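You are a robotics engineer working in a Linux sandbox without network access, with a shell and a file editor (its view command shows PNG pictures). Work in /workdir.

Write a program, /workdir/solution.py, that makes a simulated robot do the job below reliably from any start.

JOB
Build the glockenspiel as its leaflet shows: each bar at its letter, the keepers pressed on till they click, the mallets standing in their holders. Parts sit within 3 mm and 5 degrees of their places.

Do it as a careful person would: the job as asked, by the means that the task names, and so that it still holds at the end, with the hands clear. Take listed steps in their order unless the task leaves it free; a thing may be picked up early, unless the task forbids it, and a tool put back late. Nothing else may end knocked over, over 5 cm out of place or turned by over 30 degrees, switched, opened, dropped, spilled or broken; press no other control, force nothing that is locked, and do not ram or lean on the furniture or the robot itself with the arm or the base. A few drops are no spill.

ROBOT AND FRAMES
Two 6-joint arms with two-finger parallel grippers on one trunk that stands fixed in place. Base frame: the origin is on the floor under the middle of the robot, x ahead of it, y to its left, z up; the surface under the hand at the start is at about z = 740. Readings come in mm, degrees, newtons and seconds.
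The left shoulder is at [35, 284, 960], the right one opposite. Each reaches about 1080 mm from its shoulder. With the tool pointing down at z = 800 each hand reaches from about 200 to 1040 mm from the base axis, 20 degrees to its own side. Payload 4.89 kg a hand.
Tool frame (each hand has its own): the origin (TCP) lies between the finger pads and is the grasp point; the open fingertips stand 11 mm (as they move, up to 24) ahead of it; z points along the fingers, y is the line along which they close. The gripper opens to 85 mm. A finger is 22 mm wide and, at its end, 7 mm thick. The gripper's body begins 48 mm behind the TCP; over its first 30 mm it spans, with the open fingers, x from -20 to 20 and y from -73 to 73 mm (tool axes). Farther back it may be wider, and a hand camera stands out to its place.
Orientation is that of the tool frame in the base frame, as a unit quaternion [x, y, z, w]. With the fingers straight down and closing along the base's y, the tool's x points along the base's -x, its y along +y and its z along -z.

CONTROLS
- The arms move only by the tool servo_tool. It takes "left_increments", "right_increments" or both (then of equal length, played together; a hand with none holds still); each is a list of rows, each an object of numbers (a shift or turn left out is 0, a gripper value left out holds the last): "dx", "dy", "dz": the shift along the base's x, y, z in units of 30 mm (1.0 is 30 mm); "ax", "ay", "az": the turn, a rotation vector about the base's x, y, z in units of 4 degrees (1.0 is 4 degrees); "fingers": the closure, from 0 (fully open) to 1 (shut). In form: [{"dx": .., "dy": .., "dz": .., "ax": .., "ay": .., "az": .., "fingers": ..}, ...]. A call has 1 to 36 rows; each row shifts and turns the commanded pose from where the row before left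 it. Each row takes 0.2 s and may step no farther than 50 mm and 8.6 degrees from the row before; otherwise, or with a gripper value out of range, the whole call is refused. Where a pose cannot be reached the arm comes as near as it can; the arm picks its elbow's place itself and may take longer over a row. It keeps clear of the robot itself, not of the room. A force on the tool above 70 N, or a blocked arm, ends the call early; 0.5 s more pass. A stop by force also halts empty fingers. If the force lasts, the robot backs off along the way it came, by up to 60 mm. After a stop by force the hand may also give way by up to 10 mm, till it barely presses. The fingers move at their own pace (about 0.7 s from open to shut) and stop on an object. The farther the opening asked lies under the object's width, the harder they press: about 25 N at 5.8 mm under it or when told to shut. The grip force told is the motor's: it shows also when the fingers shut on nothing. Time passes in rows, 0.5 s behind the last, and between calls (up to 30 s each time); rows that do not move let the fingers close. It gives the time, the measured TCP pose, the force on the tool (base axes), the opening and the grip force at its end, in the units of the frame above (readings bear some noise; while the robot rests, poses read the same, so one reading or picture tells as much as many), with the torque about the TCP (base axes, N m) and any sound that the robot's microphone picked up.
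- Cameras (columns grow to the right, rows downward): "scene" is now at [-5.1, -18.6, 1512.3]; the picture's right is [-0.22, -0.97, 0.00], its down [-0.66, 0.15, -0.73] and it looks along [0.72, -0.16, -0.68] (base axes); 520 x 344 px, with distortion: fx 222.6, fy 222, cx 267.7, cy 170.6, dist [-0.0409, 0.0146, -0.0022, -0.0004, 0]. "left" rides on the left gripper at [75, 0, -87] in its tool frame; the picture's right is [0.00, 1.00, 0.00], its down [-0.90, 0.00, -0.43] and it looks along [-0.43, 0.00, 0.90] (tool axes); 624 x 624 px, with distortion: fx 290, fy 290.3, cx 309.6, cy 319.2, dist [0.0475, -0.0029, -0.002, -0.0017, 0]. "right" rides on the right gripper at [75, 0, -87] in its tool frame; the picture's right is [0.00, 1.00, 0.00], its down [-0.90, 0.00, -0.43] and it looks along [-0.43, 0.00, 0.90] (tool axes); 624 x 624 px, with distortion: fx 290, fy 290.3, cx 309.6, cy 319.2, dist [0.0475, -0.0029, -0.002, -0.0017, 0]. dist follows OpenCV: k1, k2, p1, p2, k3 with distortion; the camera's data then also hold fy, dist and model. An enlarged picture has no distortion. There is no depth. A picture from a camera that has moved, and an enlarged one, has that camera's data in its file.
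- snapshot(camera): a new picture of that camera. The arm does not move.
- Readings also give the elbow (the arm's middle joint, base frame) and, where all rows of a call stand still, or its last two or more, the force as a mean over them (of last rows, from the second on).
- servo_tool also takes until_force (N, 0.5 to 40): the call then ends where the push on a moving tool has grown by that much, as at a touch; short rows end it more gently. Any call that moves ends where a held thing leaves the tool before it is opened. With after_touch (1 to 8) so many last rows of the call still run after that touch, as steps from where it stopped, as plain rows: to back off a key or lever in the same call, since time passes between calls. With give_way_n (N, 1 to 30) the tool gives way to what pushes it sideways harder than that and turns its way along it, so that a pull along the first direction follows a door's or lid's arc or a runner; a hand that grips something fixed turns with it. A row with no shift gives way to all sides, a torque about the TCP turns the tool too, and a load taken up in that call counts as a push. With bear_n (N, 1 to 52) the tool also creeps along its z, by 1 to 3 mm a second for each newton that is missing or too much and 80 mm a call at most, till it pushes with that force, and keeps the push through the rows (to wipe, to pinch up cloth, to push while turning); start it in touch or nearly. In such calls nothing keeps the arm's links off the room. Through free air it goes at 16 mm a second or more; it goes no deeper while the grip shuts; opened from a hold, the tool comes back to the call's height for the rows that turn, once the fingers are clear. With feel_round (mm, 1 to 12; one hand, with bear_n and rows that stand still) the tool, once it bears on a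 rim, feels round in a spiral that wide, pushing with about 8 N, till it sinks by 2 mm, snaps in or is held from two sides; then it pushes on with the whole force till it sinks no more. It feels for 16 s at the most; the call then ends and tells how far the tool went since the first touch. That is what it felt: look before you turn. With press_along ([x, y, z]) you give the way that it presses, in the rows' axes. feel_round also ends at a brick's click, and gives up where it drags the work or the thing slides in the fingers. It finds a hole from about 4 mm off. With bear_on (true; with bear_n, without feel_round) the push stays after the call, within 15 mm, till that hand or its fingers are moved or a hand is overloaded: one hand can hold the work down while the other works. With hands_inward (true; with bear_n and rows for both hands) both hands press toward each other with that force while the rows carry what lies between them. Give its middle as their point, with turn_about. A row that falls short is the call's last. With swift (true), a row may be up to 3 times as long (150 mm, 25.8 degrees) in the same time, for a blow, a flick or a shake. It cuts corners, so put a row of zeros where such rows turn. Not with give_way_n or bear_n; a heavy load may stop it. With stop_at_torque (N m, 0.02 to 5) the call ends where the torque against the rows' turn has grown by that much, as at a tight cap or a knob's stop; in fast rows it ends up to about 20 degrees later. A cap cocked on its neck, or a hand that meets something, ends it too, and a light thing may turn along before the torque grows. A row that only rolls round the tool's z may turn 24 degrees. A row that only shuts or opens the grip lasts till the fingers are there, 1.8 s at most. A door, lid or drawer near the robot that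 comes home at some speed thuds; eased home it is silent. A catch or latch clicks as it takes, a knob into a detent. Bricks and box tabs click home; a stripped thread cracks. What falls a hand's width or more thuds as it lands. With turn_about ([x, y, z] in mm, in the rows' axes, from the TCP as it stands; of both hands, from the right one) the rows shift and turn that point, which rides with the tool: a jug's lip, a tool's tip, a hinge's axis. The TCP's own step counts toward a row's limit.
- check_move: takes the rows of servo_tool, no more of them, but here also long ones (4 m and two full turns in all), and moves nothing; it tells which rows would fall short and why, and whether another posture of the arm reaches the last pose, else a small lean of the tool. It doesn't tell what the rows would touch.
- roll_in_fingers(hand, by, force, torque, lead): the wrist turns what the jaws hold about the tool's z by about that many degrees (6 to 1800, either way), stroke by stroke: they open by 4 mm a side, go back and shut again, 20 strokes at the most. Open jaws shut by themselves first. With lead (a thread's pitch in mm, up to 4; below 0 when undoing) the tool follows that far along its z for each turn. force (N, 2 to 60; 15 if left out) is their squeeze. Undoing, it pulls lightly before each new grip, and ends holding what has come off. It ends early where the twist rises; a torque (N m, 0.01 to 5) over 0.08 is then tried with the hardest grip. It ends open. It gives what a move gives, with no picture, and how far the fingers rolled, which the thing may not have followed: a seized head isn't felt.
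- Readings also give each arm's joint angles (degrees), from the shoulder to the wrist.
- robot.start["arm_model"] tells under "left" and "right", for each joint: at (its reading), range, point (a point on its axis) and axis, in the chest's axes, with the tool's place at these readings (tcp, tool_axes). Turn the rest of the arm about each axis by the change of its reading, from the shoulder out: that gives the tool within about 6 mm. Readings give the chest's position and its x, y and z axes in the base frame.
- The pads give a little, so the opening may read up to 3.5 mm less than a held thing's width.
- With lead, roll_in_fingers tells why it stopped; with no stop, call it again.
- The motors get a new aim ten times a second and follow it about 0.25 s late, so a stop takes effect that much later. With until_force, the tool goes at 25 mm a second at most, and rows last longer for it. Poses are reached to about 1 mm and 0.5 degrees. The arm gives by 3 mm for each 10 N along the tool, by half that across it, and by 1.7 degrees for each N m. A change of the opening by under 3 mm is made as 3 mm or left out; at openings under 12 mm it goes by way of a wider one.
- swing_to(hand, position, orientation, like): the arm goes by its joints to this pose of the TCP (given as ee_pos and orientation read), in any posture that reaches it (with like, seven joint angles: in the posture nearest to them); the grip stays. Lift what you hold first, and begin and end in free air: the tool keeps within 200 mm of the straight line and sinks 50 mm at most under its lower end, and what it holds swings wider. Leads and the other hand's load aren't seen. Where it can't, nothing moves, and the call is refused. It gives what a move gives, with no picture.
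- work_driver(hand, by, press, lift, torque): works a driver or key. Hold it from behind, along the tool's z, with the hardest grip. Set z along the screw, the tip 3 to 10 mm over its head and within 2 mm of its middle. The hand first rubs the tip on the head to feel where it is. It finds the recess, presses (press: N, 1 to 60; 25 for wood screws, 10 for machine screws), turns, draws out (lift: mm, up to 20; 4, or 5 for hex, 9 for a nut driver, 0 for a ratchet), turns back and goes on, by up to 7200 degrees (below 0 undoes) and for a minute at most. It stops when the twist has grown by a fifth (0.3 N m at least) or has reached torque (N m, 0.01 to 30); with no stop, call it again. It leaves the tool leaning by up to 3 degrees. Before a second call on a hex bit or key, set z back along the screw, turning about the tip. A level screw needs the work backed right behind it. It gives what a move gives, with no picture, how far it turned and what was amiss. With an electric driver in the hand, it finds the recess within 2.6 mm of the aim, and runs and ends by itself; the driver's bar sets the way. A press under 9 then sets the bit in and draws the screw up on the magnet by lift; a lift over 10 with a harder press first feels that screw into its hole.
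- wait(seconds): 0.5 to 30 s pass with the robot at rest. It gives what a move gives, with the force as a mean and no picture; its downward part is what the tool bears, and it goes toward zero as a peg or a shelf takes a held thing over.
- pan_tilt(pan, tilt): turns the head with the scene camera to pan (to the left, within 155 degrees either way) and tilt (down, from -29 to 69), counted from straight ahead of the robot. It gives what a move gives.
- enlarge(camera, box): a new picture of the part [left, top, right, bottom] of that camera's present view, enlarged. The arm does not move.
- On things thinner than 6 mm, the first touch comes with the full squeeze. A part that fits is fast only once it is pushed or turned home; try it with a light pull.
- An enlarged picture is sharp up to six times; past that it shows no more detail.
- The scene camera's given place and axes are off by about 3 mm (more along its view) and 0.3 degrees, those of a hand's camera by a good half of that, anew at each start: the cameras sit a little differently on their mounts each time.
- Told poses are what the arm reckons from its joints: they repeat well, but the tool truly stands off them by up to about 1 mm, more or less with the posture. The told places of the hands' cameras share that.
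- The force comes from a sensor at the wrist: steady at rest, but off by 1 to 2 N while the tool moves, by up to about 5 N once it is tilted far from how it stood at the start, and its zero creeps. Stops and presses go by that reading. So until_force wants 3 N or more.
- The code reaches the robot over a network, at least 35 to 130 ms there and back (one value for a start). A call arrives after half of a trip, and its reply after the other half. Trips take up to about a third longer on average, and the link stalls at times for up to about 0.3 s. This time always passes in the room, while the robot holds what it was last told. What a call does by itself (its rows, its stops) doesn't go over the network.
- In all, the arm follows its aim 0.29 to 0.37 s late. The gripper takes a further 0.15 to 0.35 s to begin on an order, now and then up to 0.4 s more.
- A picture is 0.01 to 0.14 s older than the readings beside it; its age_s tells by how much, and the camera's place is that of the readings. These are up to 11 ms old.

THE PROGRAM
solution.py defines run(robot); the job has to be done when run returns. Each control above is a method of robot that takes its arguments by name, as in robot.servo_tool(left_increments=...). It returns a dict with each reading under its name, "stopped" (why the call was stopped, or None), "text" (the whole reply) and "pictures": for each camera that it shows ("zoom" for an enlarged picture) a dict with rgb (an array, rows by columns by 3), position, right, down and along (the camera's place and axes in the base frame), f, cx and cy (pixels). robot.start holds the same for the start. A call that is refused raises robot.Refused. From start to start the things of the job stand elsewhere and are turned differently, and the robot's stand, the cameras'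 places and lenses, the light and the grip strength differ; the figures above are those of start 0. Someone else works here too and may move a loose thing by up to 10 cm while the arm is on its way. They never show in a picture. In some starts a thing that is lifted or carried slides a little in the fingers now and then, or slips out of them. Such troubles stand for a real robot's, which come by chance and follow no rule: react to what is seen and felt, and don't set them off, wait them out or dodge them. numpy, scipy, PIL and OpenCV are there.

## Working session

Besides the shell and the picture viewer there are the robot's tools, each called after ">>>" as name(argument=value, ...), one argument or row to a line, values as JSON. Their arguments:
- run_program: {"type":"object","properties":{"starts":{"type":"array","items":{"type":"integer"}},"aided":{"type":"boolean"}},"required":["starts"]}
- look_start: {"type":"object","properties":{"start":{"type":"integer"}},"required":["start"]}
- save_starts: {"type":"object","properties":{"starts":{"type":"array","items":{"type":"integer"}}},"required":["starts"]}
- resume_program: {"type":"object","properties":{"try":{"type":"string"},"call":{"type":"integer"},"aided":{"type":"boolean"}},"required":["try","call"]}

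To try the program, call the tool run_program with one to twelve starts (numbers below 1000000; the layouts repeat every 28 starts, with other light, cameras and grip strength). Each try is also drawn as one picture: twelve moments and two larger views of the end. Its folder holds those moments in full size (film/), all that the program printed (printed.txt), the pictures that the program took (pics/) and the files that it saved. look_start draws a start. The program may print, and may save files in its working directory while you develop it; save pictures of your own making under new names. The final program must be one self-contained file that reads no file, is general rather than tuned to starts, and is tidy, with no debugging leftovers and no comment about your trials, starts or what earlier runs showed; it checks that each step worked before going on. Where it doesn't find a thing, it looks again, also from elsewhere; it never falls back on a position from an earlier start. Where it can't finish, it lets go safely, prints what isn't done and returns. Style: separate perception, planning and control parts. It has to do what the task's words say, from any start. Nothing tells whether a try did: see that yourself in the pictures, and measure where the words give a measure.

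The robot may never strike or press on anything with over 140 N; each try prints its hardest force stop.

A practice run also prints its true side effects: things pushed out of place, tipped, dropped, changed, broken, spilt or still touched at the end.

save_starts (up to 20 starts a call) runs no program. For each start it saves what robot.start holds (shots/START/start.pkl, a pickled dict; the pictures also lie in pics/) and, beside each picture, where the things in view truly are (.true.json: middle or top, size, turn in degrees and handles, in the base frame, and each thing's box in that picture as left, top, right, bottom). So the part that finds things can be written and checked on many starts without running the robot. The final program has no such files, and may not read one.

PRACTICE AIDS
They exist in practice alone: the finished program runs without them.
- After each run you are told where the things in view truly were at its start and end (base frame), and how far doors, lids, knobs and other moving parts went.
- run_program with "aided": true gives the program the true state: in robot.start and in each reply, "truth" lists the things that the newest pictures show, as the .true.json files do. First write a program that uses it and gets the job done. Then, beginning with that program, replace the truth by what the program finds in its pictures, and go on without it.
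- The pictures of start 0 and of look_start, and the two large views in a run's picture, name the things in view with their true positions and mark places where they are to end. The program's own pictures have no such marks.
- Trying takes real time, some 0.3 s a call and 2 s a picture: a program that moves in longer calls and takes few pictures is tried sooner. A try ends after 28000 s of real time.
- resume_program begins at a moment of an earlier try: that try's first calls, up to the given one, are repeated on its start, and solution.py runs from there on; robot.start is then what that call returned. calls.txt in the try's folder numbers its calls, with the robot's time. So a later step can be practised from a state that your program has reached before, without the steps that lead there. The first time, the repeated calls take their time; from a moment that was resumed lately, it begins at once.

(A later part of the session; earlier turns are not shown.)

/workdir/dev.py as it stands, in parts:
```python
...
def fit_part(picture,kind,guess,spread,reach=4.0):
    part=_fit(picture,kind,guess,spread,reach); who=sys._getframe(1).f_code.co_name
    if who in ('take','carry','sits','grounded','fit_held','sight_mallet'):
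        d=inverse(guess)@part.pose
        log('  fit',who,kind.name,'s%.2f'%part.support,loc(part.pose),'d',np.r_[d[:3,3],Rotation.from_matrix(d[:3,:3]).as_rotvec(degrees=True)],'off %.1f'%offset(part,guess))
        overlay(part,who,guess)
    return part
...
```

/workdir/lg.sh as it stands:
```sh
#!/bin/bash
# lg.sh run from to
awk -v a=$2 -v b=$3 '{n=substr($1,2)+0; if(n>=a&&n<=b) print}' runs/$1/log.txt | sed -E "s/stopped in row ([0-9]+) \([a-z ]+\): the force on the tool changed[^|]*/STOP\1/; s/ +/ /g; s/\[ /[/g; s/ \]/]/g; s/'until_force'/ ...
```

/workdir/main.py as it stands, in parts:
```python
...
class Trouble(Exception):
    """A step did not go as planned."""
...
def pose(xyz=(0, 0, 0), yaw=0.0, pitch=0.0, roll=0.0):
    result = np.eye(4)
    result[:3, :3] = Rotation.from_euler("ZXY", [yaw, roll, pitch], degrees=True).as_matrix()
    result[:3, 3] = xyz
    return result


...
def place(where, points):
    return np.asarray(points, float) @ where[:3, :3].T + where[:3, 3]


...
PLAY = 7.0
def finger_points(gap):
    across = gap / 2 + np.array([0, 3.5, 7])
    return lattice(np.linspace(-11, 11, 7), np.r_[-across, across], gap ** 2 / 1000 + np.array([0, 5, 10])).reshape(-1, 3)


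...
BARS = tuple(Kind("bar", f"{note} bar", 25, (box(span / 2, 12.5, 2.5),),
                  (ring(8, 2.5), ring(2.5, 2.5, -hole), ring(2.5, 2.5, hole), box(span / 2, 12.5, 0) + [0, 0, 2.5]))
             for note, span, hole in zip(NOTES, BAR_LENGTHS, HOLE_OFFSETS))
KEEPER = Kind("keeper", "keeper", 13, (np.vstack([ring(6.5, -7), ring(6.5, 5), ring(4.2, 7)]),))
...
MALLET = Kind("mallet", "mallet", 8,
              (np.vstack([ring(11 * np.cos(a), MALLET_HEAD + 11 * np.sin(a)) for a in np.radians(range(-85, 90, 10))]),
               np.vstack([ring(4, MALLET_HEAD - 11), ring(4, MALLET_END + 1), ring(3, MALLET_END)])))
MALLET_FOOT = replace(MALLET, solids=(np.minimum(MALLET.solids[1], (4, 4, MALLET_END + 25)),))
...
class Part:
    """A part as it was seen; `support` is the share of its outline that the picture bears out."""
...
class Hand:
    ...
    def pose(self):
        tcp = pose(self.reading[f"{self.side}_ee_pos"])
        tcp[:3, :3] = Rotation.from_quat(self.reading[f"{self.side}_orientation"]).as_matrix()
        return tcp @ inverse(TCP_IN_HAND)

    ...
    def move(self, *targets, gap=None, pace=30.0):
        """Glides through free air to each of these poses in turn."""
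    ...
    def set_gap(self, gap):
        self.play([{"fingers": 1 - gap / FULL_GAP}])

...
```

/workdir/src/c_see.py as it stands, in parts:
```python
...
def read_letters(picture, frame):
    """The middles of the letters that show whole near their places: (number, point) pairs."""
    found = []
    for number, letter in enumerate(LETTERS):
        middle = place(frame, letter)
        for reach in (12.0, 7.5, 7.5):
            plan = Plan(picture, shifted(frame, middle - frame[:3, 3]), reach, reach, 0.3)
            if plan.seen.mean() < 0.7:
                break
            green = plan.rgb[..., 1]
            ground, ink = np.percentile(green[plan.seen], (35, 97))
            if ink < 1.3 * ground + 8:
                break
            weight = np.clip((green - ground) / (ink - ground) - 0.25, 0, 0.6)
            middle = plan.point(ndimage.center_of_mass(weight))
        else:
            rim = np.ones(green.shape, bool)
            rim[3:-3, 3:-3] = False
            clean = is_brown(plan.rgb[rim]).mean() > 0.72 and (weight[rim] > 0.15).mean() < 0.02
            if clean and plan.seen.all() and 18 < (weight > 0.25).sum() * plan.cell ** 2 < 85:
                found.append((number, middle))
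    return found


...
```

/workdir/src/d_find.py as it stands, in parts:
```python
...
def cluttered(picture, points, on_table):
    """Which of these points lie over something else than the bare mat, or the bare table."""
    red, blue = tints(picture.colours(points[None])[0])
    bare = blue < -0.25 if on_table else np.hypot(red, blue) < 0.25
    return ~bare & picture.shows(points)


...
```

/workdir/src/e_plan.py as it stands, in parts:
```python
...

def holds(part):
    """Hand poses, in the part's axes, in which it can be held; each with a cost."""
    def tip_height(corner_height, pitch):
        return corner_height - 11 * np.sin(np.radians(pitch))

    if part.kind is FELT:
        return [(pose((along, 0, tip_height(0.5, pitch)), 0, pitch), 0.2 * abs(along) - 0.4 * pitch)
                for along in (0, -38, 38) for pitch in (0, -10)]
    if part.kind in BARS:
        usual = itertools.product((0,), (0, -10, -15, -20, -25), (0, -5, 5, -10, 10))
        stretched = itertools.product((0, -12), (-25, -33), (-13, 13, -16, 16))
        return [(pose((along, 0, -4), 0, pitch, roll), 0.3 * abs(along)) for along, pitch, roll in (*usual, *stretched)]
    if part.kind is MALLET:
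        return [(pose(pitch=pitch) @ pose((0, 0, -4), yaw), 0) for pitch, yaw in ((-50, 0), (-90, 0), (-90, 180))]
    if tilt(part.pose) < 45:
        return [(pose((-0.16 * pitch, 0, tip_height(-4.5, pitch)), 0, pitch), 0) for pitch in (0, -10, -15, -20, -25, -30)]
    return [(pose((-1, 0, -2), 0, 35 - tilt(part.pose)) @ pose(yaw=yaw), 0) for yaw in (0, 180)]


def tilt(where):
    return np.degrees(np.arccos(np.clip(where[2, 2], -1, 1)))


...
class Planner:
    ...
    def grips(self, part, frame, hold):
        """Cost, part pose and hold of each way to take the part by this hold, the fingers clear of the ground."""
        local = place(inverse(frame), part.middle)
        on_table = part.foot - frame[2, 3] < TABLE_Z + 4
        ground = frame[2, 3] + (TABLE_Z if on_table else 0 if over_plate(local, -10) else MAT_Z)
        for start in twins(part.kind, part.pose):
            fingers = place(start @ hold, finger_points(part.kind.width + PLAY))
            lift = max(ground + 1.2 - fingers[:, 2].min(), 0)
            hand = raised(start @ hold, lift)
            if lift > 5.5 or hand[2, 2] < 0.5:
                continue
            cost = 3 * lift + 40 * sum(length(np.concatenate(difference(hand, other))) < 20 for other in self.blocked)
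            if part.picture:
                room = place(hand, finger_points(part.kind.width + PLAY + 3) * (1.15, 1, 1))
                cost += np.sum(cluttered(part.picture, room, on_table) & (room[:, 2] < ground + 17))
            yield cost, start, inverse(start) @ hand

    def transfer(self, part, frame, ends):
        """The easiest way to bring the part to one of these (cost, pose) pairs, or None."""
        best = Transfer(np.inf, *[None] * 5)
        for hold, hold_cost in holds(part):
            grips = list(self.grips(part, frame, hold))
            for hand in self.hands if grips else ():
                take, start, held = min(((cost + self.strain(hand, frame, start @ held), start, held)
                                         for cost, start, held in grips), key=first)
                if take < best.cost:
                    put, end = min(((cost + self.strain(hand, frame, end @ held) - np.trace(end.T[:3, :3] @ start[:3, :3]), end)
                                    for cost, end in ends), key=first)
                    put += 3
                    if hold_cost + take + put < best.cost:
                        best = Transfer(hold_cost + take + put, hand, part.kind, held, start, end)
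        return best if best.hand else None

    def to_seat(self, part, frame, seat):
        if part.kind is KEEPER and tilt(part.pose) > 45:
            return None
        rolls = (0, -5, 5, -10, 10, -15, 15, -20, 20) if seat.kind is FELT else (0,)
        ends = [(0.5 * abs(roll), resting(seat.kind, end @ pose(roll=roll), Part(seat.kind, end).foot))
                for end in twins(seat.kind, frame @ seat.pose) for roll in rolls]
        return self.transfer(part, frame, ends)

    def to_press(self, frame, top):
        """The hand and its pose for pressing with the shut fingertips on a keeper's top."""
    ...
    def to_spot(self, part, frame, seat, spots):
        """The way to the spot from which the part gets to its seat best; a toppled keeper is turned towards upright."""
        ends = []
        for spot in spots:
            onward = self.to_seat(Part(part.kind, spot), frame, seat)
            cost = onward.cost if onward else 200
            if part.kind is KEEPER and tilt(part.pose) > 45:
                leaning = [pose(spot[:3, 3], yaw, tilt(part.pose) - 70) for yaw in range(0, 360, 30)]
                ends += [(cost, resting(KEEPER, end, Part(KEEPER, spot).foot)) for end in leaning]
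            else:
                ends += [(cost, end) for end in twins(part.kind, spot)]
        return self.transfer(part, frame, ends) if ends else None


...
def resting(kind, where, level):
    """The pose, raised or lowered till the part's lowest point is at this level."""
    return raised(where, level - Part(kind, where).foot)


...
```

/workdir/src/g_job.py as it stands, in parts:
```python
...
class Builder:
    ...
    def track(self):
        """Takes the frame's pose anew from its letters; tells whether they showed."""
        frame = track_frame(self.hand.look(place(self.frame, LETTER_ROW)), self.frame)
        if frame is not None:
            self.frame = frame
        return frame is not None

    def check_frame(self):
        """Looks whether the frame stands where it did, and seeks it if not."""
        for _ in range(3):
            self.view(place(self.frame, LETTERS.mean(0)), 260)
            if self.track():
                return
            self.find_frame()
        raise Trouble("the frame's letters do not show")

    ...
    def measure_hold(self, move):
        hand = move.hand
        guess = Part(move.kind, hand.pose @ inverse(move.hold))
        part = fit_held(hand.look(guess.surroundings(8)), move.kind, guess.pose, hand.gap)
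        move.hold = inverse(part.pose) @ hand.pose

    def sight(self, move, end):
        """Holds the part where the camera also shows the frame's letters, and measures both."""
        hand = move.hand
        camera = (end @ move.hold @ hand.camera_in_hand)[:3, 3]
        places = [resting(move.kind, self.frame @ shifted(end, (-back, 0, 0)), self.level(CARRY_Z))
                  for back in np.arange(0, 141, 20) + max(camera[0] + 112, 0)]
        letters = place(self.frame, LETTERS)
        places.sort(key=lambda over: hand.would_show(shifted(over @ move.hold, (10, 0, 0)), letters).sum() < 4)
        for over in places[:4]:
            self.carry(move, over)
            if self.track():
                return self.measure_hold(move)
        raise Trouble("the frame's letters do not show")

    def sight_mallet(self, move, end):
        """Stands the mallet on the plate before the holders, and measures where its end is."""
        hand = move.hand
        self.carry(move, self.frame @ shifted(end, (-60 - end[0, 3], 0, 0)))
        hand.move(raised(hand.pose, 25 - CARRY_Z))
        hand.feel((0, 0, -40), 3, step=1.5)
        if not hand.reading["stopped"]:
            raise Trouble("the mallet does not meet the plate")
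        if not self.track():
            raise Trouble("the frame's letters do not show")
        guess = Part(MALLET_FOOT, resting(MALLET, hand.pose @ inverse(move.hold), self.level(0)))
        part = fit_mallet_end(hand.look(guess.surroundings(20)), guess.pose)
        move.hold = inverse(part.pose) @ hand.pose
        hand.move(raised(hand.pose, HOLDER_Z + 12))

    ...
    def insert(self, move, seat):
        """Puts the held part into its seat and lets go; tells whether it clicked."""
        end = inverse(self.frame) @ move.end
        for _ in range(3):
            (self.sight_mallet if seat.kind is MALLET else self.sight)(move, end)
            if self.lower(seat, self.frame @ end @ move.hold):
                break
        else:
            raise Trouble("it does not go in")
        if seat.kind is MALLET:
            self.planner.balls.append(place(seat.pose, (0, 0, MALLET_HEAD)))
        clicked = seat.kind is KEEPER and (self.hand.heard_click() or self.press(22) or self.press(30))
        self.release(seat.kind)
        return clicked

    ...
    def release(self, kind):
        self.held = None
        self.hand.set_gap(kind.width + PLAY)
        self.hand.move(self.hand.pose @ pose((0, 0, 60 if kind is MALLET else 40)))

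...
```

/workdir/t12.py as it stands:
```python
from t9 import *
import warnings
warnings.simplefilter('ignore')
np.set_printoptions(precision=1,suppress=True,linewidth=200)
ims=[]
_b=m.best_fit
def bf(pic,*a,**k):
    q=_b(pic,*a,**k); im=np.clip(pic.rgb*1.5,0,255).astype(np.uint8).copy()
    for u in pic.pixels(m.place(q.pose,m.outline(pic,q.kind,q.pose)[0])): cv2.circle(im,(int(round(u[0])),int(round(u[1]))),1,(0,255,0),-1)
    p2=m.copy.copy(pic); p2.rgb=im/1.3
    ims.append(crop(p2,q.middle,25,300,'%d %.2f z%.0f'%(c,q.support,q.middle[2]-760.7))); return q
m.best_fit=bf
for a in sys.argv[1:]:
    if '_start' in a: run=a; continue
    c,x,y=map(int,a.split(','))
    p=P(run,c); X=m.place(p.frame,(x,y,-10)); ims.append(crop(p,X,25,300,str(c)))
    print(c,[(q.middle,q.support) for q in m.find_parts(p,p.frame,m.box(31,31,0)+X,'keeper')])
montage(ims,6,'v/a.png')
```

View /workdir/v/a.png

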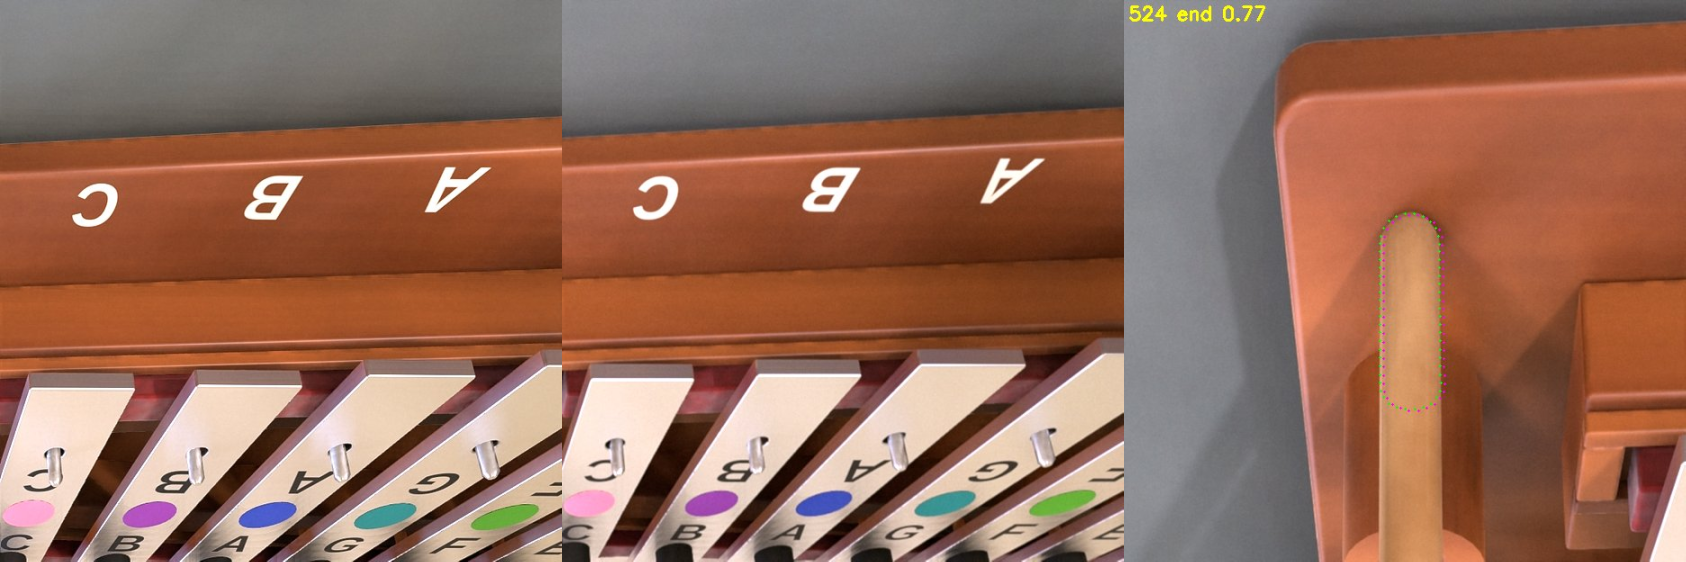

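```bash
cd /workdir && python3 - <<'E'
def sub(f,a,b):
    s=open(f).read(); assert s.count(a)==1,(f,a,s.count(a)); open(f,'w').write(s.replace(a,b))
sub('src/c_see.py','(weight[rim] > 0.15).mean() < 0.02','(weight[rim] > 0.3).mean() < 0.02')
g='src/g_job.py'
sub(g,'''                return self.measure_hold(move)
        raise''','''                return self.stand_mallet(move, end) if move.kind is MALLET else self.measure_hold(move)
        raise''')
sub(g,'def sight_mallet(self','def stand_mallet(self')
sub(g,'''        if not self.track():
            raise Trouble("the frame's letters do not show")
        guess = Part(MALLET_FOOT''','''        self.track()
        guess = Part(MALLET_FOOT''')
sub(g,'(self.sight_mallet if seat.kind is MALLET else self.sight)(move, end)','self.sight(move, end)')
sub(g,'''        self.hand.set_gap(kind.width + PLAY)
        self.hand.move(self.hand.pose @''','''        self.hand.set_gap(kind.width + (5 if kind in BARS else PLAY))
        self.hand.move(self.hand.pose @''')
p='src/e_plan.py'
sub(p,'''def holds(part):
    """Hand poses, in the part's axes, in which it can be held; each with a cost."""''','''def holds(part, cramped):
    """Hand poses, in the part's axes, in which it can be held, each with a cost; fewer if it goes among others."""''')
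sub(p,'''        stretched = itertools.product((0, -12), (-25, -33), (-13, 13, -16, 16))
''','''        stretched = () if cramped else itertools.product((0, -12), (-25, -33), (-13, 13, -16, 16))
''')
sub(p,'''    return [(pose((-1, 0, -2), 0, 35 - tilt(part.pose)) @ pose(yaw=yaw), 0) for yaw in (0, 180)]
''','''    level = pose(pitch=-tilt(part.pose))
    by_sides = [(level @ pose((-along * np.sign(lean), 0, 1), 0, lean) @ pose(yaw=yaw), along)
                for lean in (35, -35) for along in (2, 5) for yaw in (0, 180)]
    by_ends = [(level @ pose(yaw=yaw) @ pose((aside, 0, -3.5)), abs(aside)) for yaw in (90, -90) for aside in (0, -7, 7)]
    return by_sides + by_ends
''')
sub(p,'''                room = place(hand, finger_points(part.kind.width + PLAY + 3) * (1.15, 1, 1))
                cost += np.sum(cluttered(part.picture, room, on_table) & (room[:, 2] < ground + 17))
''','''                room = place(hand, finger_points(part.kind.width + PLAY + 3) * (1.3 if on_table else 1.15, 1, 1))
                weight = 6 * (room[:, 2] < ground + 10) if on_table else room[:, 2] < ground + 17
                cost += np.sum(cluttered(part.picture, room, on_table) * weight)
''')
sub(p,'def transfer(self, part, frame, ends):','def transfer(self, part, frame, ends, cramped):')
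sub(p,'in holds(part):','in holds(part, cramped):')
sub(p,'''        return self.transfer(part, frame, ends)

''','''        return self.transfer(part, frame, ends, cramped=True)

''')
sub(p,'''                leaning = [pose(spot[:3, 3], yaw, tilt(part.pose) - 70) for yaw in range(0, 360, 30)]
                ends += [(cost, resting(KEEPER, end, Part(KEEPER, spot).foot)) for end in leaning]
''','''                level = Part(KEEPER, spot).foot
                ends += [(cost + extra, resting(KEEPER, pose(spot[:3, 3], yaw, tilt(part.pose) - turn), level))
                         for turn, extra in ((70, 0), (0, 50)) for yaw in range(0, 360, 30)]
''')
sub(p,'self.transfer(part, frame, ends) if ends','self.transfer(part, frame, ends, cramped=False) if ends')
sub('dev.py',"'fit_held','sight_mallet')","'fit_held')")
E
python3 mk.py e0.py; cat t8.py | head -40; awk '/SEAT E bar/{f=1} /SEAT F bar/{f=0} f' runs/023_start12/log.txt | grep -E "  take"
```

```text
from tools import *
import main as m
st=pickle.load(open('runs/020_start11/start.pkl','rb'))
R={s:m.Reach(st['arm_model'][s],np.array(st['chest position'])) for s in ('left','right')}
for y in (23,73,123):
  for side,yaws in (('left',(-90,)),('right',(90,))):
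    print('y',y,side)
    for roll in (0,10,15,20):
        print('  roll',roll,[ (p,round(max(R[side].spare(m.pose((993,y,754),yaws[0],p,r)) for r in (roll,-roll)))) for p in (0,-15,-25,-35,-45,-55)])
import glob,json
for s in range(28):
    try: t=truth(s)
    except: continue
    e=[q for q in t if q['name'].startswith('e note')]
    print(s,e[0]['centre'] if e else None,end='; ')
[126]   take left cost 61 [ 53.25 267.86  -1.88 -90.03 -25.    16.  ] -> [-61.23 268.89  -2.03 -90.01 -25.08  15.99]
[145]   take right cost 10 [-60.51 272.1   -6.9   91.19 -15.     0.  ] -> [  0.   57.   27.5  -0.  -15.    0. ]
```

>>> run_program(
  starts=[5,12,15,25,27,23],
  aided=true,
)

```text
start 5: the program ran to its end; ended at 814 s after 452 calls; force stops 0; side effects: none; picture: runs/024_start5/film.png
truly, at the start (base frame, mm): felt strip middle [813.0, -164.0, 753.0], turned -90.0 degrees; mallet middle [702.0, -143.0, 761.0], turned 0.0 degrees; felt strip middle [776.0, -164.0, 753.0], turned -90.0 degrees; mallet middle [737.0, -175.0, 761.0], turned 180.0 degrees; low c note bar middle [879.0, 123.0, 758.0], turned 0.0 degrees; d note bar middle [936.0, -451.0, 758.0], turned 0.0 degrees; e note bar middle [993.0, 123.0, 758.0], turned 0.0 degrees; f note bar middle [822.0, -451.0, 758.0], turned 0.0 degrees; g note bar middle [822.0, 123.0, 758.0], turned 0.0 degrees; a note bar middle [993.0, -451.0, 758.0], turned 0.0 degrees; b note bar middle [936.0, 123.0, 758.0], turned 0.0 degrees; high c note bar middle [879.0, -451.0, 758.0], turned 0.0 degrees; rubber keeper middle [752.0, 72.0, 755.0], turned 129.0 degrees; rubber keeper middle [769.0, -404.0, 755.0], turned 175.0 degrees; rubber keeper middle [709.0, 120.0, 755.0], turned -98.0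 degrees; rubber keeper middle [718.0, -422.0, 755.0], turned -90.0 degrees
truly, at the end (base frame, mm): felt strip middle [892.0, -146.0, 785.0], turned -87.0 degrees; mallet middle [702.0, -143.0, 761.0], turned 0.0 degrees; felt strip middle [991.0, -146.0, 785.0], turned -93.0 degrees; mallet middle [737.0, -175.0, 761.0], turned 180.0 degrees; low c note bar middle [941.0, -12.0, 792.0], turned 90.0 degrees; d note bar middle [941.0, -50.0, 792.0], turned -90.0 degrees; e note bar middle [941.0, -88.0, 792.0], turned -90.0 degrees; f note bar middle [941.0, -126.0, 792.0], turned -90.0 degrees; g note bar middle [941.0, -164.0, 792.0], turned -90.0 degrees; a note bar middle [940.0, -201.0, 792.0], turned 90.0 degrees; b note bar middle [940.0, -239.0, 792.0], turned -90.0 degrees; high c note bar middle [941.0, -278.0, 792.0], turned -90.0 degrees; rubber keeper middle [985.0, -12.0, 802.0], turned 141.0 degrees; rubber keeper middle [769.0, -404.0, 755.0], turned 175.0 degrees; rubber keeper middle [983.0, -50.0, 802.0], turned -84.0 degrees; rubber keeper middle [718.0, -422.0, 755.0], turned -90.0 degrees
keeper of D: a move was stopped: stopped in row 10 (right hand): the held thing left the tool; the commanded pose is now the measured one
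Stopped: the keeper of E could not be put in
Not done: keeper of E, keeper of F, keeper of G, keeper of A, keeper of B, keeper of high C, far mallet, near mallet

start 12: the program ran to its end; ended at 899 s after 570 calls; force stops 0; side effects: none; picture: runs/024_start12/film.png
truly, at the start (base frame, mm): felt strip middle [813.0, -264.0, 753.0], turned -90.0 degrees; mallet middle [702.0, -243.0, 761.0], turned 0.0 degrees; felt strip middle [776.0, -264.0, 753.0], turned -90.0 degrees; mallet middle [737.0, -275.0, 761.0], turned 180.0 degrees; low c note bar middle [879.0, 23.0, 758.0], turned 0.0 degrees; d note bar middle [936.0, -551.0, 758.0], turned 0.0 degrees; e note bar middle [993.0, 23.0, 758.0], turned 0.0 degrees; f note bar middle [822.0, -551.0, 758.0], turned 0.0 degrees; g note bar middle [822.0, 23.0, 758.0], turned 0.0 degrees; a note bar middle [993.0, -551.0, 758.0], turned 0.0 degrees; b note bar middle [936.0, 23.0, 758.0], turned 0.0 degrees; high c note bar middle [879.0, -551.0, 758.0], turned 0.0 degrees; rubber keeper middle [771.0, -34.0, 755.0], turned 52.0 degrees; rubber keeper middle [776.0, -435.0, 755.0], turned -156.0 degrees; rubber keeper middle [712.0, 26.0, 755.0], turned 80.0 degrees; rubber keeper middle [734.0, -506.0, 755.0], turned 175.0 degrees
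truly, at the end (base frame, mm): felt strip middle [891.0, -244.0, 785.0], turned -88.0 degrees; mallet middle [961.0, -425.0, 869.0], turned 20.0 degrees; felt strip middle [990.0, -245.0, 785.0], turned -93.0 degrees; mallet middle [905.0, -427.0, 869.0], turned 162.0 degrees; low c note bar middle [941.0, -111.0, 792.0], turned -91.0 degrees; d note bar middle [940.0, -149.0, 792.0], turned 89.0 degrees; e note bar middle [940.0, -187.0, 792.0], turned -90.0 degrees; f note bar middle [940.0, -225.0, 792.0], turned 90.0 degrees; g note bar middle [939.0, -264.0, 792.0], turned 90.0 degrees; a note bar middle [939.0, -302.0, 792.0], turned 90.0 degrees; b note bar middle [939.0, -339.0, 792.0], turned -90.0 degrees; high c note bar middle [939.0, -378.0, 792.0], turned 90.0 degrees; rubber keeper middle [970.0, -378.0, 802.0], turned 78.0 degrees; rubber keeper middle [985.0, -112.0, 802.0], turned 10.0 degrees; rubber keeper middle [980.0, -188.0, 802.0], turned 138.0 degrees
The glockenspiel is built.

start 15: the program ran to its end; ended at 988 s after 605 calls; force stops 0; side effects: none; picture: runs/024_start15/film.png
truly, at the start (base frame, mm): felt strip middle [813.0, -214.0, 753.0], turned -90.0 degrees; mallet middle [702.0, -193.0, 761.0], turned 0.0 degrees; felt strip middle [776.0, -214.0, 753.0], turned -90.0 degrees; mallet middle [737.0, -225.0, 761.0], turned 180.0 degrees; low c note bar middle [879.0, 73.0, 758.0], turned 0.0 degrees; d note bar middle [936.0, -501.0, 758.0], turned 0.0 degrees; e note bar middle [993.0, 73.0, 758.0], turned 0.0 degrees; f note bar middle [822.0, -501.0, 758.0], turned 0.0 degrees; g note bar middle [822.0, 73.0, 758.0], turned 0.0 degrees; a note bar middle [993.0, -501.0, 758.0], turned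 0.0 degrees; b note bar middle [936.0, 73.0, 758.0], turned 0.0 degrees; high c note bar middle [879.0, -501.0, 758.0], turned 0.0 degrees; rubber keeper middle [776.0, 19.0, 755.0], turned -76.0 degrees; rubber keeper middle [735.0, -411.0, 755.0], turned 87.0 degrees; rubber keeper middle [718.0, 44.0, 755.0], turned -90.0 degrees; rubber keeper middle [718.0, -472.0, 755.0], turned -90.0 degrees
truly, at the end (base frame, mm): felt strip middle [892.0, -196.0, 785.0], turned -87.0 degrees; mallet middle [703.0, -193.0, 761.0], turned 0.0 degrees; felt strip middle [991.0, -196.0, 785.0], turned -93.0 degrees; mallet middle [737.0, -225.0, 761.0], turned 180.0 degrees; low c note bar middle [942.0, -62.0, 792.0], turned -90.0 degrees; d note bar middle [941.0, -100.0, 792.0], turned -90.0 degrees; e note bar middle [942.0, -138.0, 792.0], turned -90.0 degrees; f note bar middle [941.0, -176.0, 792.0], turned -90.0 degrees; g note bar middle [941.0, -215.0, 792.0], turned -90.0 degrees; a note bar middle [941.0, -252.0, 792.0], turned 90.0 degrees; b note bar middle [941.0, -290.0, 792.0], turned -90.0 degrees; high c note bar middle [941.0, -329.0, 792.0], turned -90.0 degrees; rubber keeper middle [985.0, -62.0, 802.0], turned -75.0 degrees; rubber keeper middle [979.0, -176.0, 802.0], turned 85.0 degrees; rubber keeper middle [983.0, -100.0, 802.0], turned -90.0 degrees; rubber keeper middle [977.0, -214.0, 802.0], turned -101.0 degrees
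D bar: the D bar slipped out of the fingers
keeper of E: the keeper does not come along
keeper of high C: something is in the way of the fingers at the keeper
keeper of high C: something is in the way of the fingers at the keeper
keeper of high C: something is in the way of the fingers at the keeper
keeper of high C: something is in the way of the fingers at the keeper
keeper of high C: something is in the way of the fingers at the keeper
keeper of high C: something is in the way of the fingers at the keeper
keeper of high C: something is in the way of the fingers at the keeper
Stopped: the keeper of high C could not be put in
Not done: keeper of high C, far mallet, near mallet

start 25: the program ran to its end; ended at 1169 s after 748 calls; force stops 0; side effects: none; picture: runs/024_start25/film.png
truly, at the start (base frame, mm): felt strip middle [763.0, -214.0, 753.0], turned -90.0 degrees; mallet middle [652.0, -193.0, 761.0], turned 0.0 degrees; felt strip middle [726.0, -214.0, 753.0], turned -90.0 degrees; mallet middle [687.0, -225.0, 761.0], turned 180.0 degrees; low c note bar middle [829.0, 73.0, 758.0], turned 0.0 degrees; d note bar middle [886.0, -501.0, 758.0], turned 0.0 degrees; e note bar middle [943.0, 73.0, 758.0], turned 0.0 degrees; f note bar middle [772.0, -501.0, 758.0], turned 0.0 degrees; g note bar middle [772.0, 73.0, 758.0], turned 0.0 degrees; a note bar middle [943.0, -501.0, 758.0], turned 0.0 degrees; b note bar middle [886.0, 73.0, 758.0], turned 0.0 degrees; high c note bar middle [829.0, -501.0, 758.0], turned 0.0 degrees; rubber keeper middle [689.0, -75.0, 755.0], turned 27.0 degrees; rubber keeper middle [721.0, -413.0, 755.0], turned -55.0 degrees; rubber keeper middle [668.0, 44.0, 755.0], turned -90.0 degrees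; rubber keeper middle [668.0, -472.0, 755.0], turned -90.0 degrees
truly, at the end (base frame, mm): felt strip middle [842.0, -196.0, 785.0], turned -87.0 degrees; mallet middle [911.0, -380.0, 869.0], turned 15.0 degrees; felt strip middle [940.0, -195.0, 785.0], turned -93.0 degrees; mallet middle [865.0, -378.0, 869.0], turned 165.0 degrees; low c note bar middle [892.0, -61.0, 792.0], turned -90.0 degrees; d note bar middle [892.0, -99.0, 792.0], turned 90.0 degrees; e note bar middle [892.0, -138.0, 792.0], turned -90.0 degrees; f note bar middle [891.0, -175.0, 792.0], turned 90.0 degrees; g note bar middle [891.0, -213.0, 792.0], turned 90.0 degrees; a note bar middle [890.0, -252.0, 792.0], turned 90.0 degrees; b note bar middle [891.0, -290.0, 792.0], turned -91.0 degrees; high c note bar middle [892.0, -328.0, 792.0], turned 90.0 degrees; rubber keeper middle [922.0, -328.0, 802.0], turned 23.0 degrees; rubber keeper middle [923.0, -290.0, 802.0], turned -90.0 degrees; rubber keeper middle [935.0, -62.0, 802.0], turned 159.0 degrees; rubber keeper middle [933.0, -100.0, 802.0], turned -90.0 degrees
keeper of high C: no keeper is to be seen
The glockenspiel is built.

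start 27: the program ran to its end; ended at 836 s after 507 calls; force stops 0; side effects: none; picture: runs/024_start27/film.png
truly, at the start (base frame, mm): felt strip middle [763.0, -264.0, 753.0], turned -90.0 degrees; mallet middle [652.0, -243.0, 761.0], turned 0.0 degrees; felt strip middle [726.0, -264.0, 753.0], turned -90.0 degrees; mallet middle [687.0, -275.0, 761.0], turned 180.0 degrees; low c note bar middle [829.0, 23.0, 758.0], turned 0.0 degrees; d note bar middle [886.0, -551.0, 758.0], turned 0.0 degrees; e note bar middle [943.0, 23.0, 758.0], turned 0.0 degrees; f note bar middle [772.0, -551.0, 758.0], turned 0.0 degrees; g note bar middle [772.0, 23.0, 758.0], turned 0.0 degrees; a note bar middle [943.0, -551.0, 758.0], turned 0.0 degrees; b note bar middle [886.0, 23.0, 758.0], turned 0.0 degrees; high c note bar middle [829.0, -551.0, 758.0], turned 0.0 degrees; rubber keeper middle [739.0, -47.0, 755.0], turned -70.0 degrees; rubber keeper middle [730.0, -463.0, 755.0], turned -168.0 degrees; rubber keeper middle [668.0, -6.0, 755.0], turned -90.0 degrees; rubber keeper middle [652.0, -487.0, 755.0], turned -57.0 degrees
truly, at the end (base frame, mm): felt strip middle [840.0, -242.0, 785.0], turned -87.0 degrees; mallet middle [908.0, -424.0, 869.0], turned 16.0 degrees; felt strip middle [938.0, -243.0, 785.0], turned -92.0 degrees; mallet middle [857.0, -422.0, 869.0], turned 166.0 degrees; low c note bar middle [888.0, -108.0, 792.0], turned -90.0 degrees; d note bar middle [887.0, -148.0, 792.0], turned -89.0 degrees; e note bar middle [888.0, -184.0, 792.0], turned -89.0 degrees; f note bar middle [888.0, -222.0, 792.0], turned -89.0 degrees; g note bar middle [889.0, -260.0, 792.0], turned -89.0 degrees; a note bar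 middle [888.0, -299.0, 792.0], turned -89.0 degrees; b note bar middle [889.0, -336.0, 792.0], turned -89.0 degrees; high c note bar middle [890.0, -375.0, 792.0], turned -89.0 degrees; rubber keeper middle [927.0, -185.0, 802.0], turned -90.0 degrees; rubber keeper middle [932.0, -109.0, 802.0], turned -91.0 degrees; rubber keeper middle [927.0, -223.0, 802.0], turned -139.0 degrees
The glockenspiel is built.

start 23: the program ran to its end; ended at 938 s after 519 calls; force stops 0; side effects: none; picture: runs/024_start23/film.png
truly, at the start (base frame, mm): felt strip middle [813.0, -214.0, 753.0], turned -90.0 degrees; mallet middle [702.0, -193.0, 761.0], turned 0.0 degrees; felt strip middle [776.0, -214.0, 753.0], turned -90.0 degrees; mallet middle [737.0, -225.0, 761.0], turned 180.0 degrees; low c note bar middle [879.0, 73.0, 758.0], turned 0.0 degrees; d note bar middle [936.0, -501.0, 758.0], turned 0.0 degrees; e note bar middle [993.0, 73.0, 758.0], turned 0.0 degrees; f note bar middle [822.0, -501.0, 758.0], turned 0.0 degrees; g note bar middle [822.0, 73.0, 758.0], turned 0.0 degrees; a note bar middle [993.0, -501.0, 758.0], turned 0.0 degrees; b note bar middle [936.0, 73.0, 758.0], turned 0.0 degrees; high c note bar middle [879.0, -501.0, 758.0], turned 0.0 degrees; rubber keeper middle [789.0, 8.0, 755.0], turned -152.0 degrees; rubber keeper middle [756.0, -394.0, 755.0], turned 133.0 degrees; rubber keeper middle [718.0, 44.0, 755.0], turned -90.0 degrees; rubber keeper middle [698.0, -434.0, 755.0], turned 93.0 degrees
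truly, at the end (base frame, mm): felt strip middle [893.0, -195.0, 785.0], turned -87.0 degrees; mallet middle [960.0, -375.0, 869.0], turned 16.0 degrees; felt strip middle [991.0, -196.0, 785.0], turned -93.0 degrees; mallet middle [911.0, -376.0, 869.0], turned 164.0 degrees; low c note bar middle [941.0, -61.0, 792.0], turned -90.0 degrees; d note bar middle [941.0, -99.0, 792.0], turned -90.0 degrees; e note bar middle [941.0, -137.0, 792.0], turned -90.0 degrees; f note bar middle [941.0, -175.0, 792.0], turned -90.0 degrees; g note bar middle [941.0, -215.0, 792.0], turned -90.0 degrees; a note bar middle [941.0, -251.0, 792.0], turned 90.0 degrees; b note bar middle [941.0, -289.0, 792.0], turned -90.0 degrees; high c note bar middle [941.0, -329.0, 792.0], turned -90.0 degrees; rubber keeper middle [983.0, -100.0, 802.0], turned -156.0 degrees; rubber keeper middle [981.0, -138.0, 802.0], turned -76.0 degrees; rubber keeper middle [973.0, -328.0, 802.0], turned 135.0 degrees; rubber keeper middle [986.0, -62.0, 802.0], turned -142.0 degrees
keeper of A: the keeper is no longer where it was
The glockenspiel is built.
```

```bash
cd /workdir && cat > sm.sh <<'E'
#!/bin/bash
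# sm.sh run from to : short summary
./lg.sh $1 $2 $3 400 | grep -E "SEAT|PRINT|examine| take |STOP|stopped" | grep -v "fit take" | sed -E "s/(-?[0-9]+)\.[0-9]*([] ])/\1\2/g; s/keeper //; s/ T \[[^]]*\]//" | cut -c1-${4:-130}
E
chmod +x sm.sh; ./sm.sh 024_start5 300 452 | head -50; ./sm.sh 024_start15 480 605 | head -24; grep -B8 "does not come" runs/024_start15/log.txt | cut -c1-220 | tail -4
```

```text
[301] r 15 {uf: 7} [48 133 44 15 -30 0] F [-0 0 1] gap 12 27 STOP15
[304] SEAT of D t 561.1
[307] examine [-178 321 -4] s0 -> [-178 322 -5 0 0 0]
[307] take right cost 10 [-174 322 -5 0 -25 0] -> [45 96 41 15 -25 0]
[315] r 12 {} [-52 141 69 11 -25 -0] F [-0 0 -0] gap 0 22 stopped in row 10 (right hand): the held thing left the tool; the comman
[315] PRINT of D: a move was stopped: stopped in row 10 (right hand): the held thing left the tool; the commanded pose is now the 
[332] examine [-232 264 -3] s0 -> [-232 264 -5 0 0 0]
[332] take right cost 10 [-228 264 -5 0 -25 0] -> [45 96 41 15 -25 0]
[344] r 15 {uf: 7} [46 95 43 14 -25 -0] F [-0 0 1] gap 12 28 STOP15
[347] SEAT of E t 644.8
[349] examine [-96 203 -4] s0 -> [-95 203 -6 -114 90 0]
[349] take left cost 68 [-95 203 -9 -24 -0 0] -> [-160 60 -10 0 0 0]
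[364] l 13 {uf: 3} [-158 59 -8 0 -0 -0] F [1 -0 2] gap 12 28 STOP11
[368] examine [-160 60 -6] s1 -> [-158 60 -6 -87 90 0]
[368] take right cost 58 [-158 60 -9 2 -0 -0] -> [-130 -100 -10 0 0 0]
[378] r 13 {uf: 3} [-129 -98 -9 0 0 0] F [0 -0 1] gap 12 27 STOP11
[382] examine [-130 -100 -6] s1 -> [-128 -97 -6 -90 90 -0]
[382] take right cost 58 [-128 -97 -9 -0 0 0] -> [-130 -100 -10 0 -0 0]
[392] r 13 {uf: 3} [-129 -99 -11 0 0 -0] F [0 0 0] gap 12 27 STOP13
[396] examine [-130 -100 -6] s1 -> [-130 -98 -6 -89 90 -0]
[396] take right cost 58 [-130 -98 -9 0 0 0] -> [-130 -100 -10 0 0 0]
[406] r 13 {uf: 3} [-129 -99 -9 0 -0 -0] F [0 -0 1] gap 12 28 STOP12
[410] examine [-130 -100 -6] s1 -> [-129 -97 -6 -90 90 0]
[410] take right cost 58 [-129 -97 -9 0 -0 0] -> [-130 -100 -10 0 0 0]
[420] r 13 {uf: 3} [-130 -98 -10 0 -0 -0] F [1 0 1] gap 12 28 STOP11
[424] examine [-130 -100 -6] s1 -> [-130 -98 -6 -90 90 -0]
[424] take right cost 58 [-130 -98 -9 -0 0 0] -> [-130 -100 -10 0 0 0]
[434] r 13 {uf: 3} [-130 -101 -11 0 -0 -0] F [0 0 1] gap 12 27 STOP13
[438] examine [-130 -100 -6] s1 -> [-130 -101 -6 -89 90 -0]
[438] take right cost 58 [-130 -101 -9 0 0 0] -> [-130 -100 -10 0 0 0]
[449] r 13 {uf: 3} [-129 -102 -10 0 -0 -0] F [0 0 1] gap 12 27 STOP12
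[451] PRINT Stopped: the of E could not be put in
[452] PRINT Not done: of E, keeper of F, keeper of G, keeper of A, keeper of B, keeper of high C, far mallet, near mallet
[488] examine [-230 358 -16] s0 -> [-231 357 -13 0 0 -0]
[488] take right cost 40 [-229 355 -14 -59 -20 -0] -> [34 -134 40 -30 -20 0]
[494] r 16 {uf: 5} [-230 356 -11 -59 -20 0] F [0 -0 1] gap 19 0 STOP16
[494] PRINT of high C: something is in the way of the fingers at the keeper
[503] examine [-230 358 -16] s0 -> [-231 357 -13 0 0 -0]
[503] take right cost 73 [-230 361 -13 75 -25 0] -> [34 -130 41 45 -25 -0]
[507] r 15 {uf: 5} [-231 358 -7 75 -24 -0] F [0 0 3] gap 19 0 STOP14
[507] PRINT of high C: something is in the way of the fingers at the keeper
[546] examine [-230 357 -14] s0 -> [-231 357 -13 0 0 -0]
[546] take right cost 80 [-232 361 -13 105 -25 0] -> [32 -129 41 75 -25 0]
[551] r 16 {uf: 5} [-232 358 -7 105 -24 0] F [0 0 3] gap 19 0 STOP15
[551] PRINT of high C: something is in the way of the fingers at the keeper
[560] examine [-231 357 -14] s0 -> [-231 357 -13 0 0 -0]
[560] take right cost 80 [-230 354 -14 -59 -20 -0] -> [34 -134 40 -30 -20 0]
[563] r 15 {uf: 5} [-231 356 -11 -59 -19 0] F [0 -0 2] gap 19 0 STOP15
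[563] PRINT of high C: something is in the way of the fingers at the keeper
[572] examine [-231 358 -16] s0 -> [-231 357 -13 0 0 -0]
[572] take right cost 81 [-231 356 -16 -89 -10 -0] -> [32 -134 38 -45 -10 0]
[576] r 15 {uf: 5} [-232 356 -12 -90 -10 0] F [0 -0 1] gap 19 0 STOP15
[576] PRINT of high C: something is in the way of the fingers at the keeper
[585] examine [-230 358 -17] s0 -> [-231 357 -13 0 0 0]
[585] take right cost 97 [-227 355 -12 -29 -30 -0] -> [36 -133 42 -0 -30 0]
[589] r 15 {uf: 5} [-228 355 -6 -29 -29 0] F [-0 -0 1] gap 19 0 STOP14
[589] PRINT of high C: something is in the way of the fingers at the keeper
[344]      r 15 {'until_force': 5} [-231.16  356.27  -11.08  -60.14  -29.75   -0.02] F [-0.3  1.3  1.9] T [0.6 1.1 0.2] gap 19.9 0.0 
[349]      r 1 {} [-230.59  354.3   -12.1   -59.89  -30.17    0.15] F [-5.4  4.9 14.8] T [-0.4  1.4 -0.2] gap 11.2 37.8 
[350]      r 4 {'until_force': 12} [-229.38  352.56   -7.4   -59.84  -29.65    0.11] F [ 0.8  4.7 -5.3] T [1.5 1.4 0.2] gap 10.8 38.2 
[350] PRINT keeper of E: the keeper does not come along
```

```bash
cd /workdir && for r in 023_start8 023_start2 024_start15; do grep -B6 "bar slipped" runs/$r/log.txt | grep -vE "fit|examine" | sed -E "s/stopped in row ([0-9]+) \([a-z ]+\): /STOP\1 /; s/ +/ /g; s/\[ /[/g; s/ \]/]/g; s/'until_force'/uf/; s/\.([0-9])[0-9]/.\1/g; s/ T \[[^]]*\]//" | cut -c1-130; done; ./sm.sh 024_start25 400 748 | grep -A12 "SEAT of high C"; grep -B3 -A3 "left the tool" runs/023_start8/log.txt | head -5 | cut -c1-150
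```

```text
[178] take right cost 17 [-4.3 -308.2 -6.9 89.8 -25. 0.] -> [0. 95. 27.5 -0. -25. 0.]
[183] r 15 {uf: 5} [-3.7 -307.3 -6.7 89.8 -24.8 0.1] F [-1.1 -0.5 0.4] gap 31.9 0.0 
[184] r 1 {} [-3.7 -307.3 -6.6 89.8 -24.8 0.1] F [-1.2 -0.7 1.2] gap 24.9 25.0 
[185] r 4 {uf: 12} [-4.0 -307.3 9. 89.8 -24.8 0.1] F [-0.5 -0.6 0.5] gap 0.0 20.4 STOP4 the held thing left the tool; the commande
[185] PRINT D bar: the D bar slipped out of the fingers
--
[301] take left cost 22 [-5.2 269.5 -6.2 90.1 0. -0.] -> [-130. -20. -14.5 90. 0. 0.]
[306] l 16 {uf: 5} [-6.0 270.9 -6.1 90.3 -0.1 -0.] F [0.4 0.1 0.6] gap 31.9 0.2 
[307] l 1 {} [-6.0 270.9 -5.8 90.3 -0.2 -0.0] F [0.2 -0.3 1.] gap 24.9 24.9 
[308] l 4 {uf: 12} [-6.2 270.6 9.8 90.3 -0.1 -0.] F [-0.1 -0.1 0.3] gap 0.0 19.7 STOP4 the held thing left the tool; the commanded
[308] PRINT B bar: the B bar slipped out of the fingers
[106] take right cost 8 [-6.3 -303.9 -6.4 89.8 -10. -0.] -> [-0. 95. 27.5 -0. -10. 0.]
[110] r 15 {uf: 5} [-6.5 -304.1 -6.8 89.9 -9.7 0.] F [0.4 -0.6 0.1] gap 32.0 0.0 
[112] r 1 {} [-6.6 -304.1 -5.8 89.8 -9.7 0.0] F [0.1 -0.3 0.7] gap 24.8 39.8 
[113] r 4 {uf: 12} [-6.8 -304.4 9.9 89.8 -9.7 0.0] F [0.3 -0.7 0.] gap 0.0 31.9 STOP4 the held thing left the tool; the commanded 
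[113] PRINT D bar: the D bar slipped out of the fingers
--
[219] take right cost 43 [-4.1 266.3 -3. 90.0 -25. -13.] -> [0. -95. 31.4 -0. -25. -13.]
[225] r 16 {uf: 5} [-5.3 268.9 -4.0 89.7 -25.1 -13.] F [0.5 0.5 0.8] gap 32.0 0.0 
[227] r 1 {} [-5.3 268.6 -2.6 89.8 -24.9 -13.0] F [0.8 0.4 1.2] gap 25.6 39.5 
[228] r 4 {uf: 12} [-4.6 268.9 13.4 89.7 -25.1 -13.] F [0.1 -0.1 0.] gap 0.0 31.7 STOP4 the held thing left the tool; the commande
[228] PRINT B bar: the B bar slipped out of the fingers
[107] take right cost 8 [-3.6 -306.0 -6.4 90.0 -10. -0.] -> [-0. 95. 27.5 -0. -10. 0.]
[111] r 15 {uf: 5} [-4.1 -307.1 -5.1 89.8 -9.8 0.1] F [-0.4 0.9 1.2] gap 32.9 0.1 
[113] r 1 {} [-4.1 -306.4 -5.9 89.8 -9.8 0.1] F [0. 0.5 1.7] gap 24.8 37.5 
[114] r 4 {uf: 12} [-4.2 -306.2 10.2 89.8 -9.8 0.1] F [0.1 0.6 0.4] gap 0.0 30.3 STOP4 the held thing left the tool; the commanded
[114] PRINT D bar: the D bar slipped out of the fingers
[497] SEAT of high C t 816.5
[514] examine [-201 120 -5] s0 -> None
[526] examine [-201 119 -5] s0 -> None
[568] examine [-200 119 -4] s0 -> None
[575] examine [-201 120 -4] s0 -> None
[596] PRINT of high C: no keeper is to be seen
[613] examine [-201 120 -4] s0 -> None
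[625] examine [-202 120 -5] s0 -> None
[668] examine [-202 122 -4] s0 -> [-202 122 -5 -0 0 -0]
[668] take right cost 0 [-202 122 -10 -0 0 -0] -> [31 -133 36 0 -0 0]
[684] r 15 {uf: 7} [32 -132 36 -0 -0 0] F [-0 0 1] gap 12 25 STOP15
[687] SEAT far mallet t 1046.6
[691] examine mallet [-238 -19 -3] s0 -> [-238 -22 -1 -89 92 0]
[33]      r 16 {'until_force': 5} [-164.91  -18.81   -6.4    90.25   -9.9     0.15] F [-1.  -1.2  0.4] T [ 1.1 -1.4 -0.1] gap 16.7 0.0 
[35]      r 1 {} [-164.81  -18.91   -5.2    90.25   -9.9     0.15] F [-0.8 -0.2  0.8] T [-0.8 -1.1 -0.1] gap 8.4 25.2 
[36]      r 4 {'until_force': 12} [-164.67  -18.67   10.7    90.16   -9.99    0.08] F [-0.2 -0.1 -0.2] T [-0.4 -0.2 -0.2] gap 8.4 25.1 
[37]      r 8 {} [-149.81  -15.84   71.36   89.7   -10.24   -3.21] F [-0.5 -0.6  0.2] T [ 0.4 -0.6 -0.1] gap 0.0 20.1 stopped in row 5 (right hand): t
[37] PRINT far felt strip: a move was stopped: stopped in row 5 (right hand): the held thing left the tool; the commanded pose is now the measured one
```

```bash
cd /workdir && python3 t12.py 024_start25 514,-201,120 568,-201,120 668,-201,120 024_start5 349,-95,203
```

```text
514 []
568 []
668 [(array([689. , -74.3, 755.6]), np.float64(0.5992879027456641))]
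349 [(array([845. ,  59.1, 754.3]), np.float64(0.623558358098544))]
```

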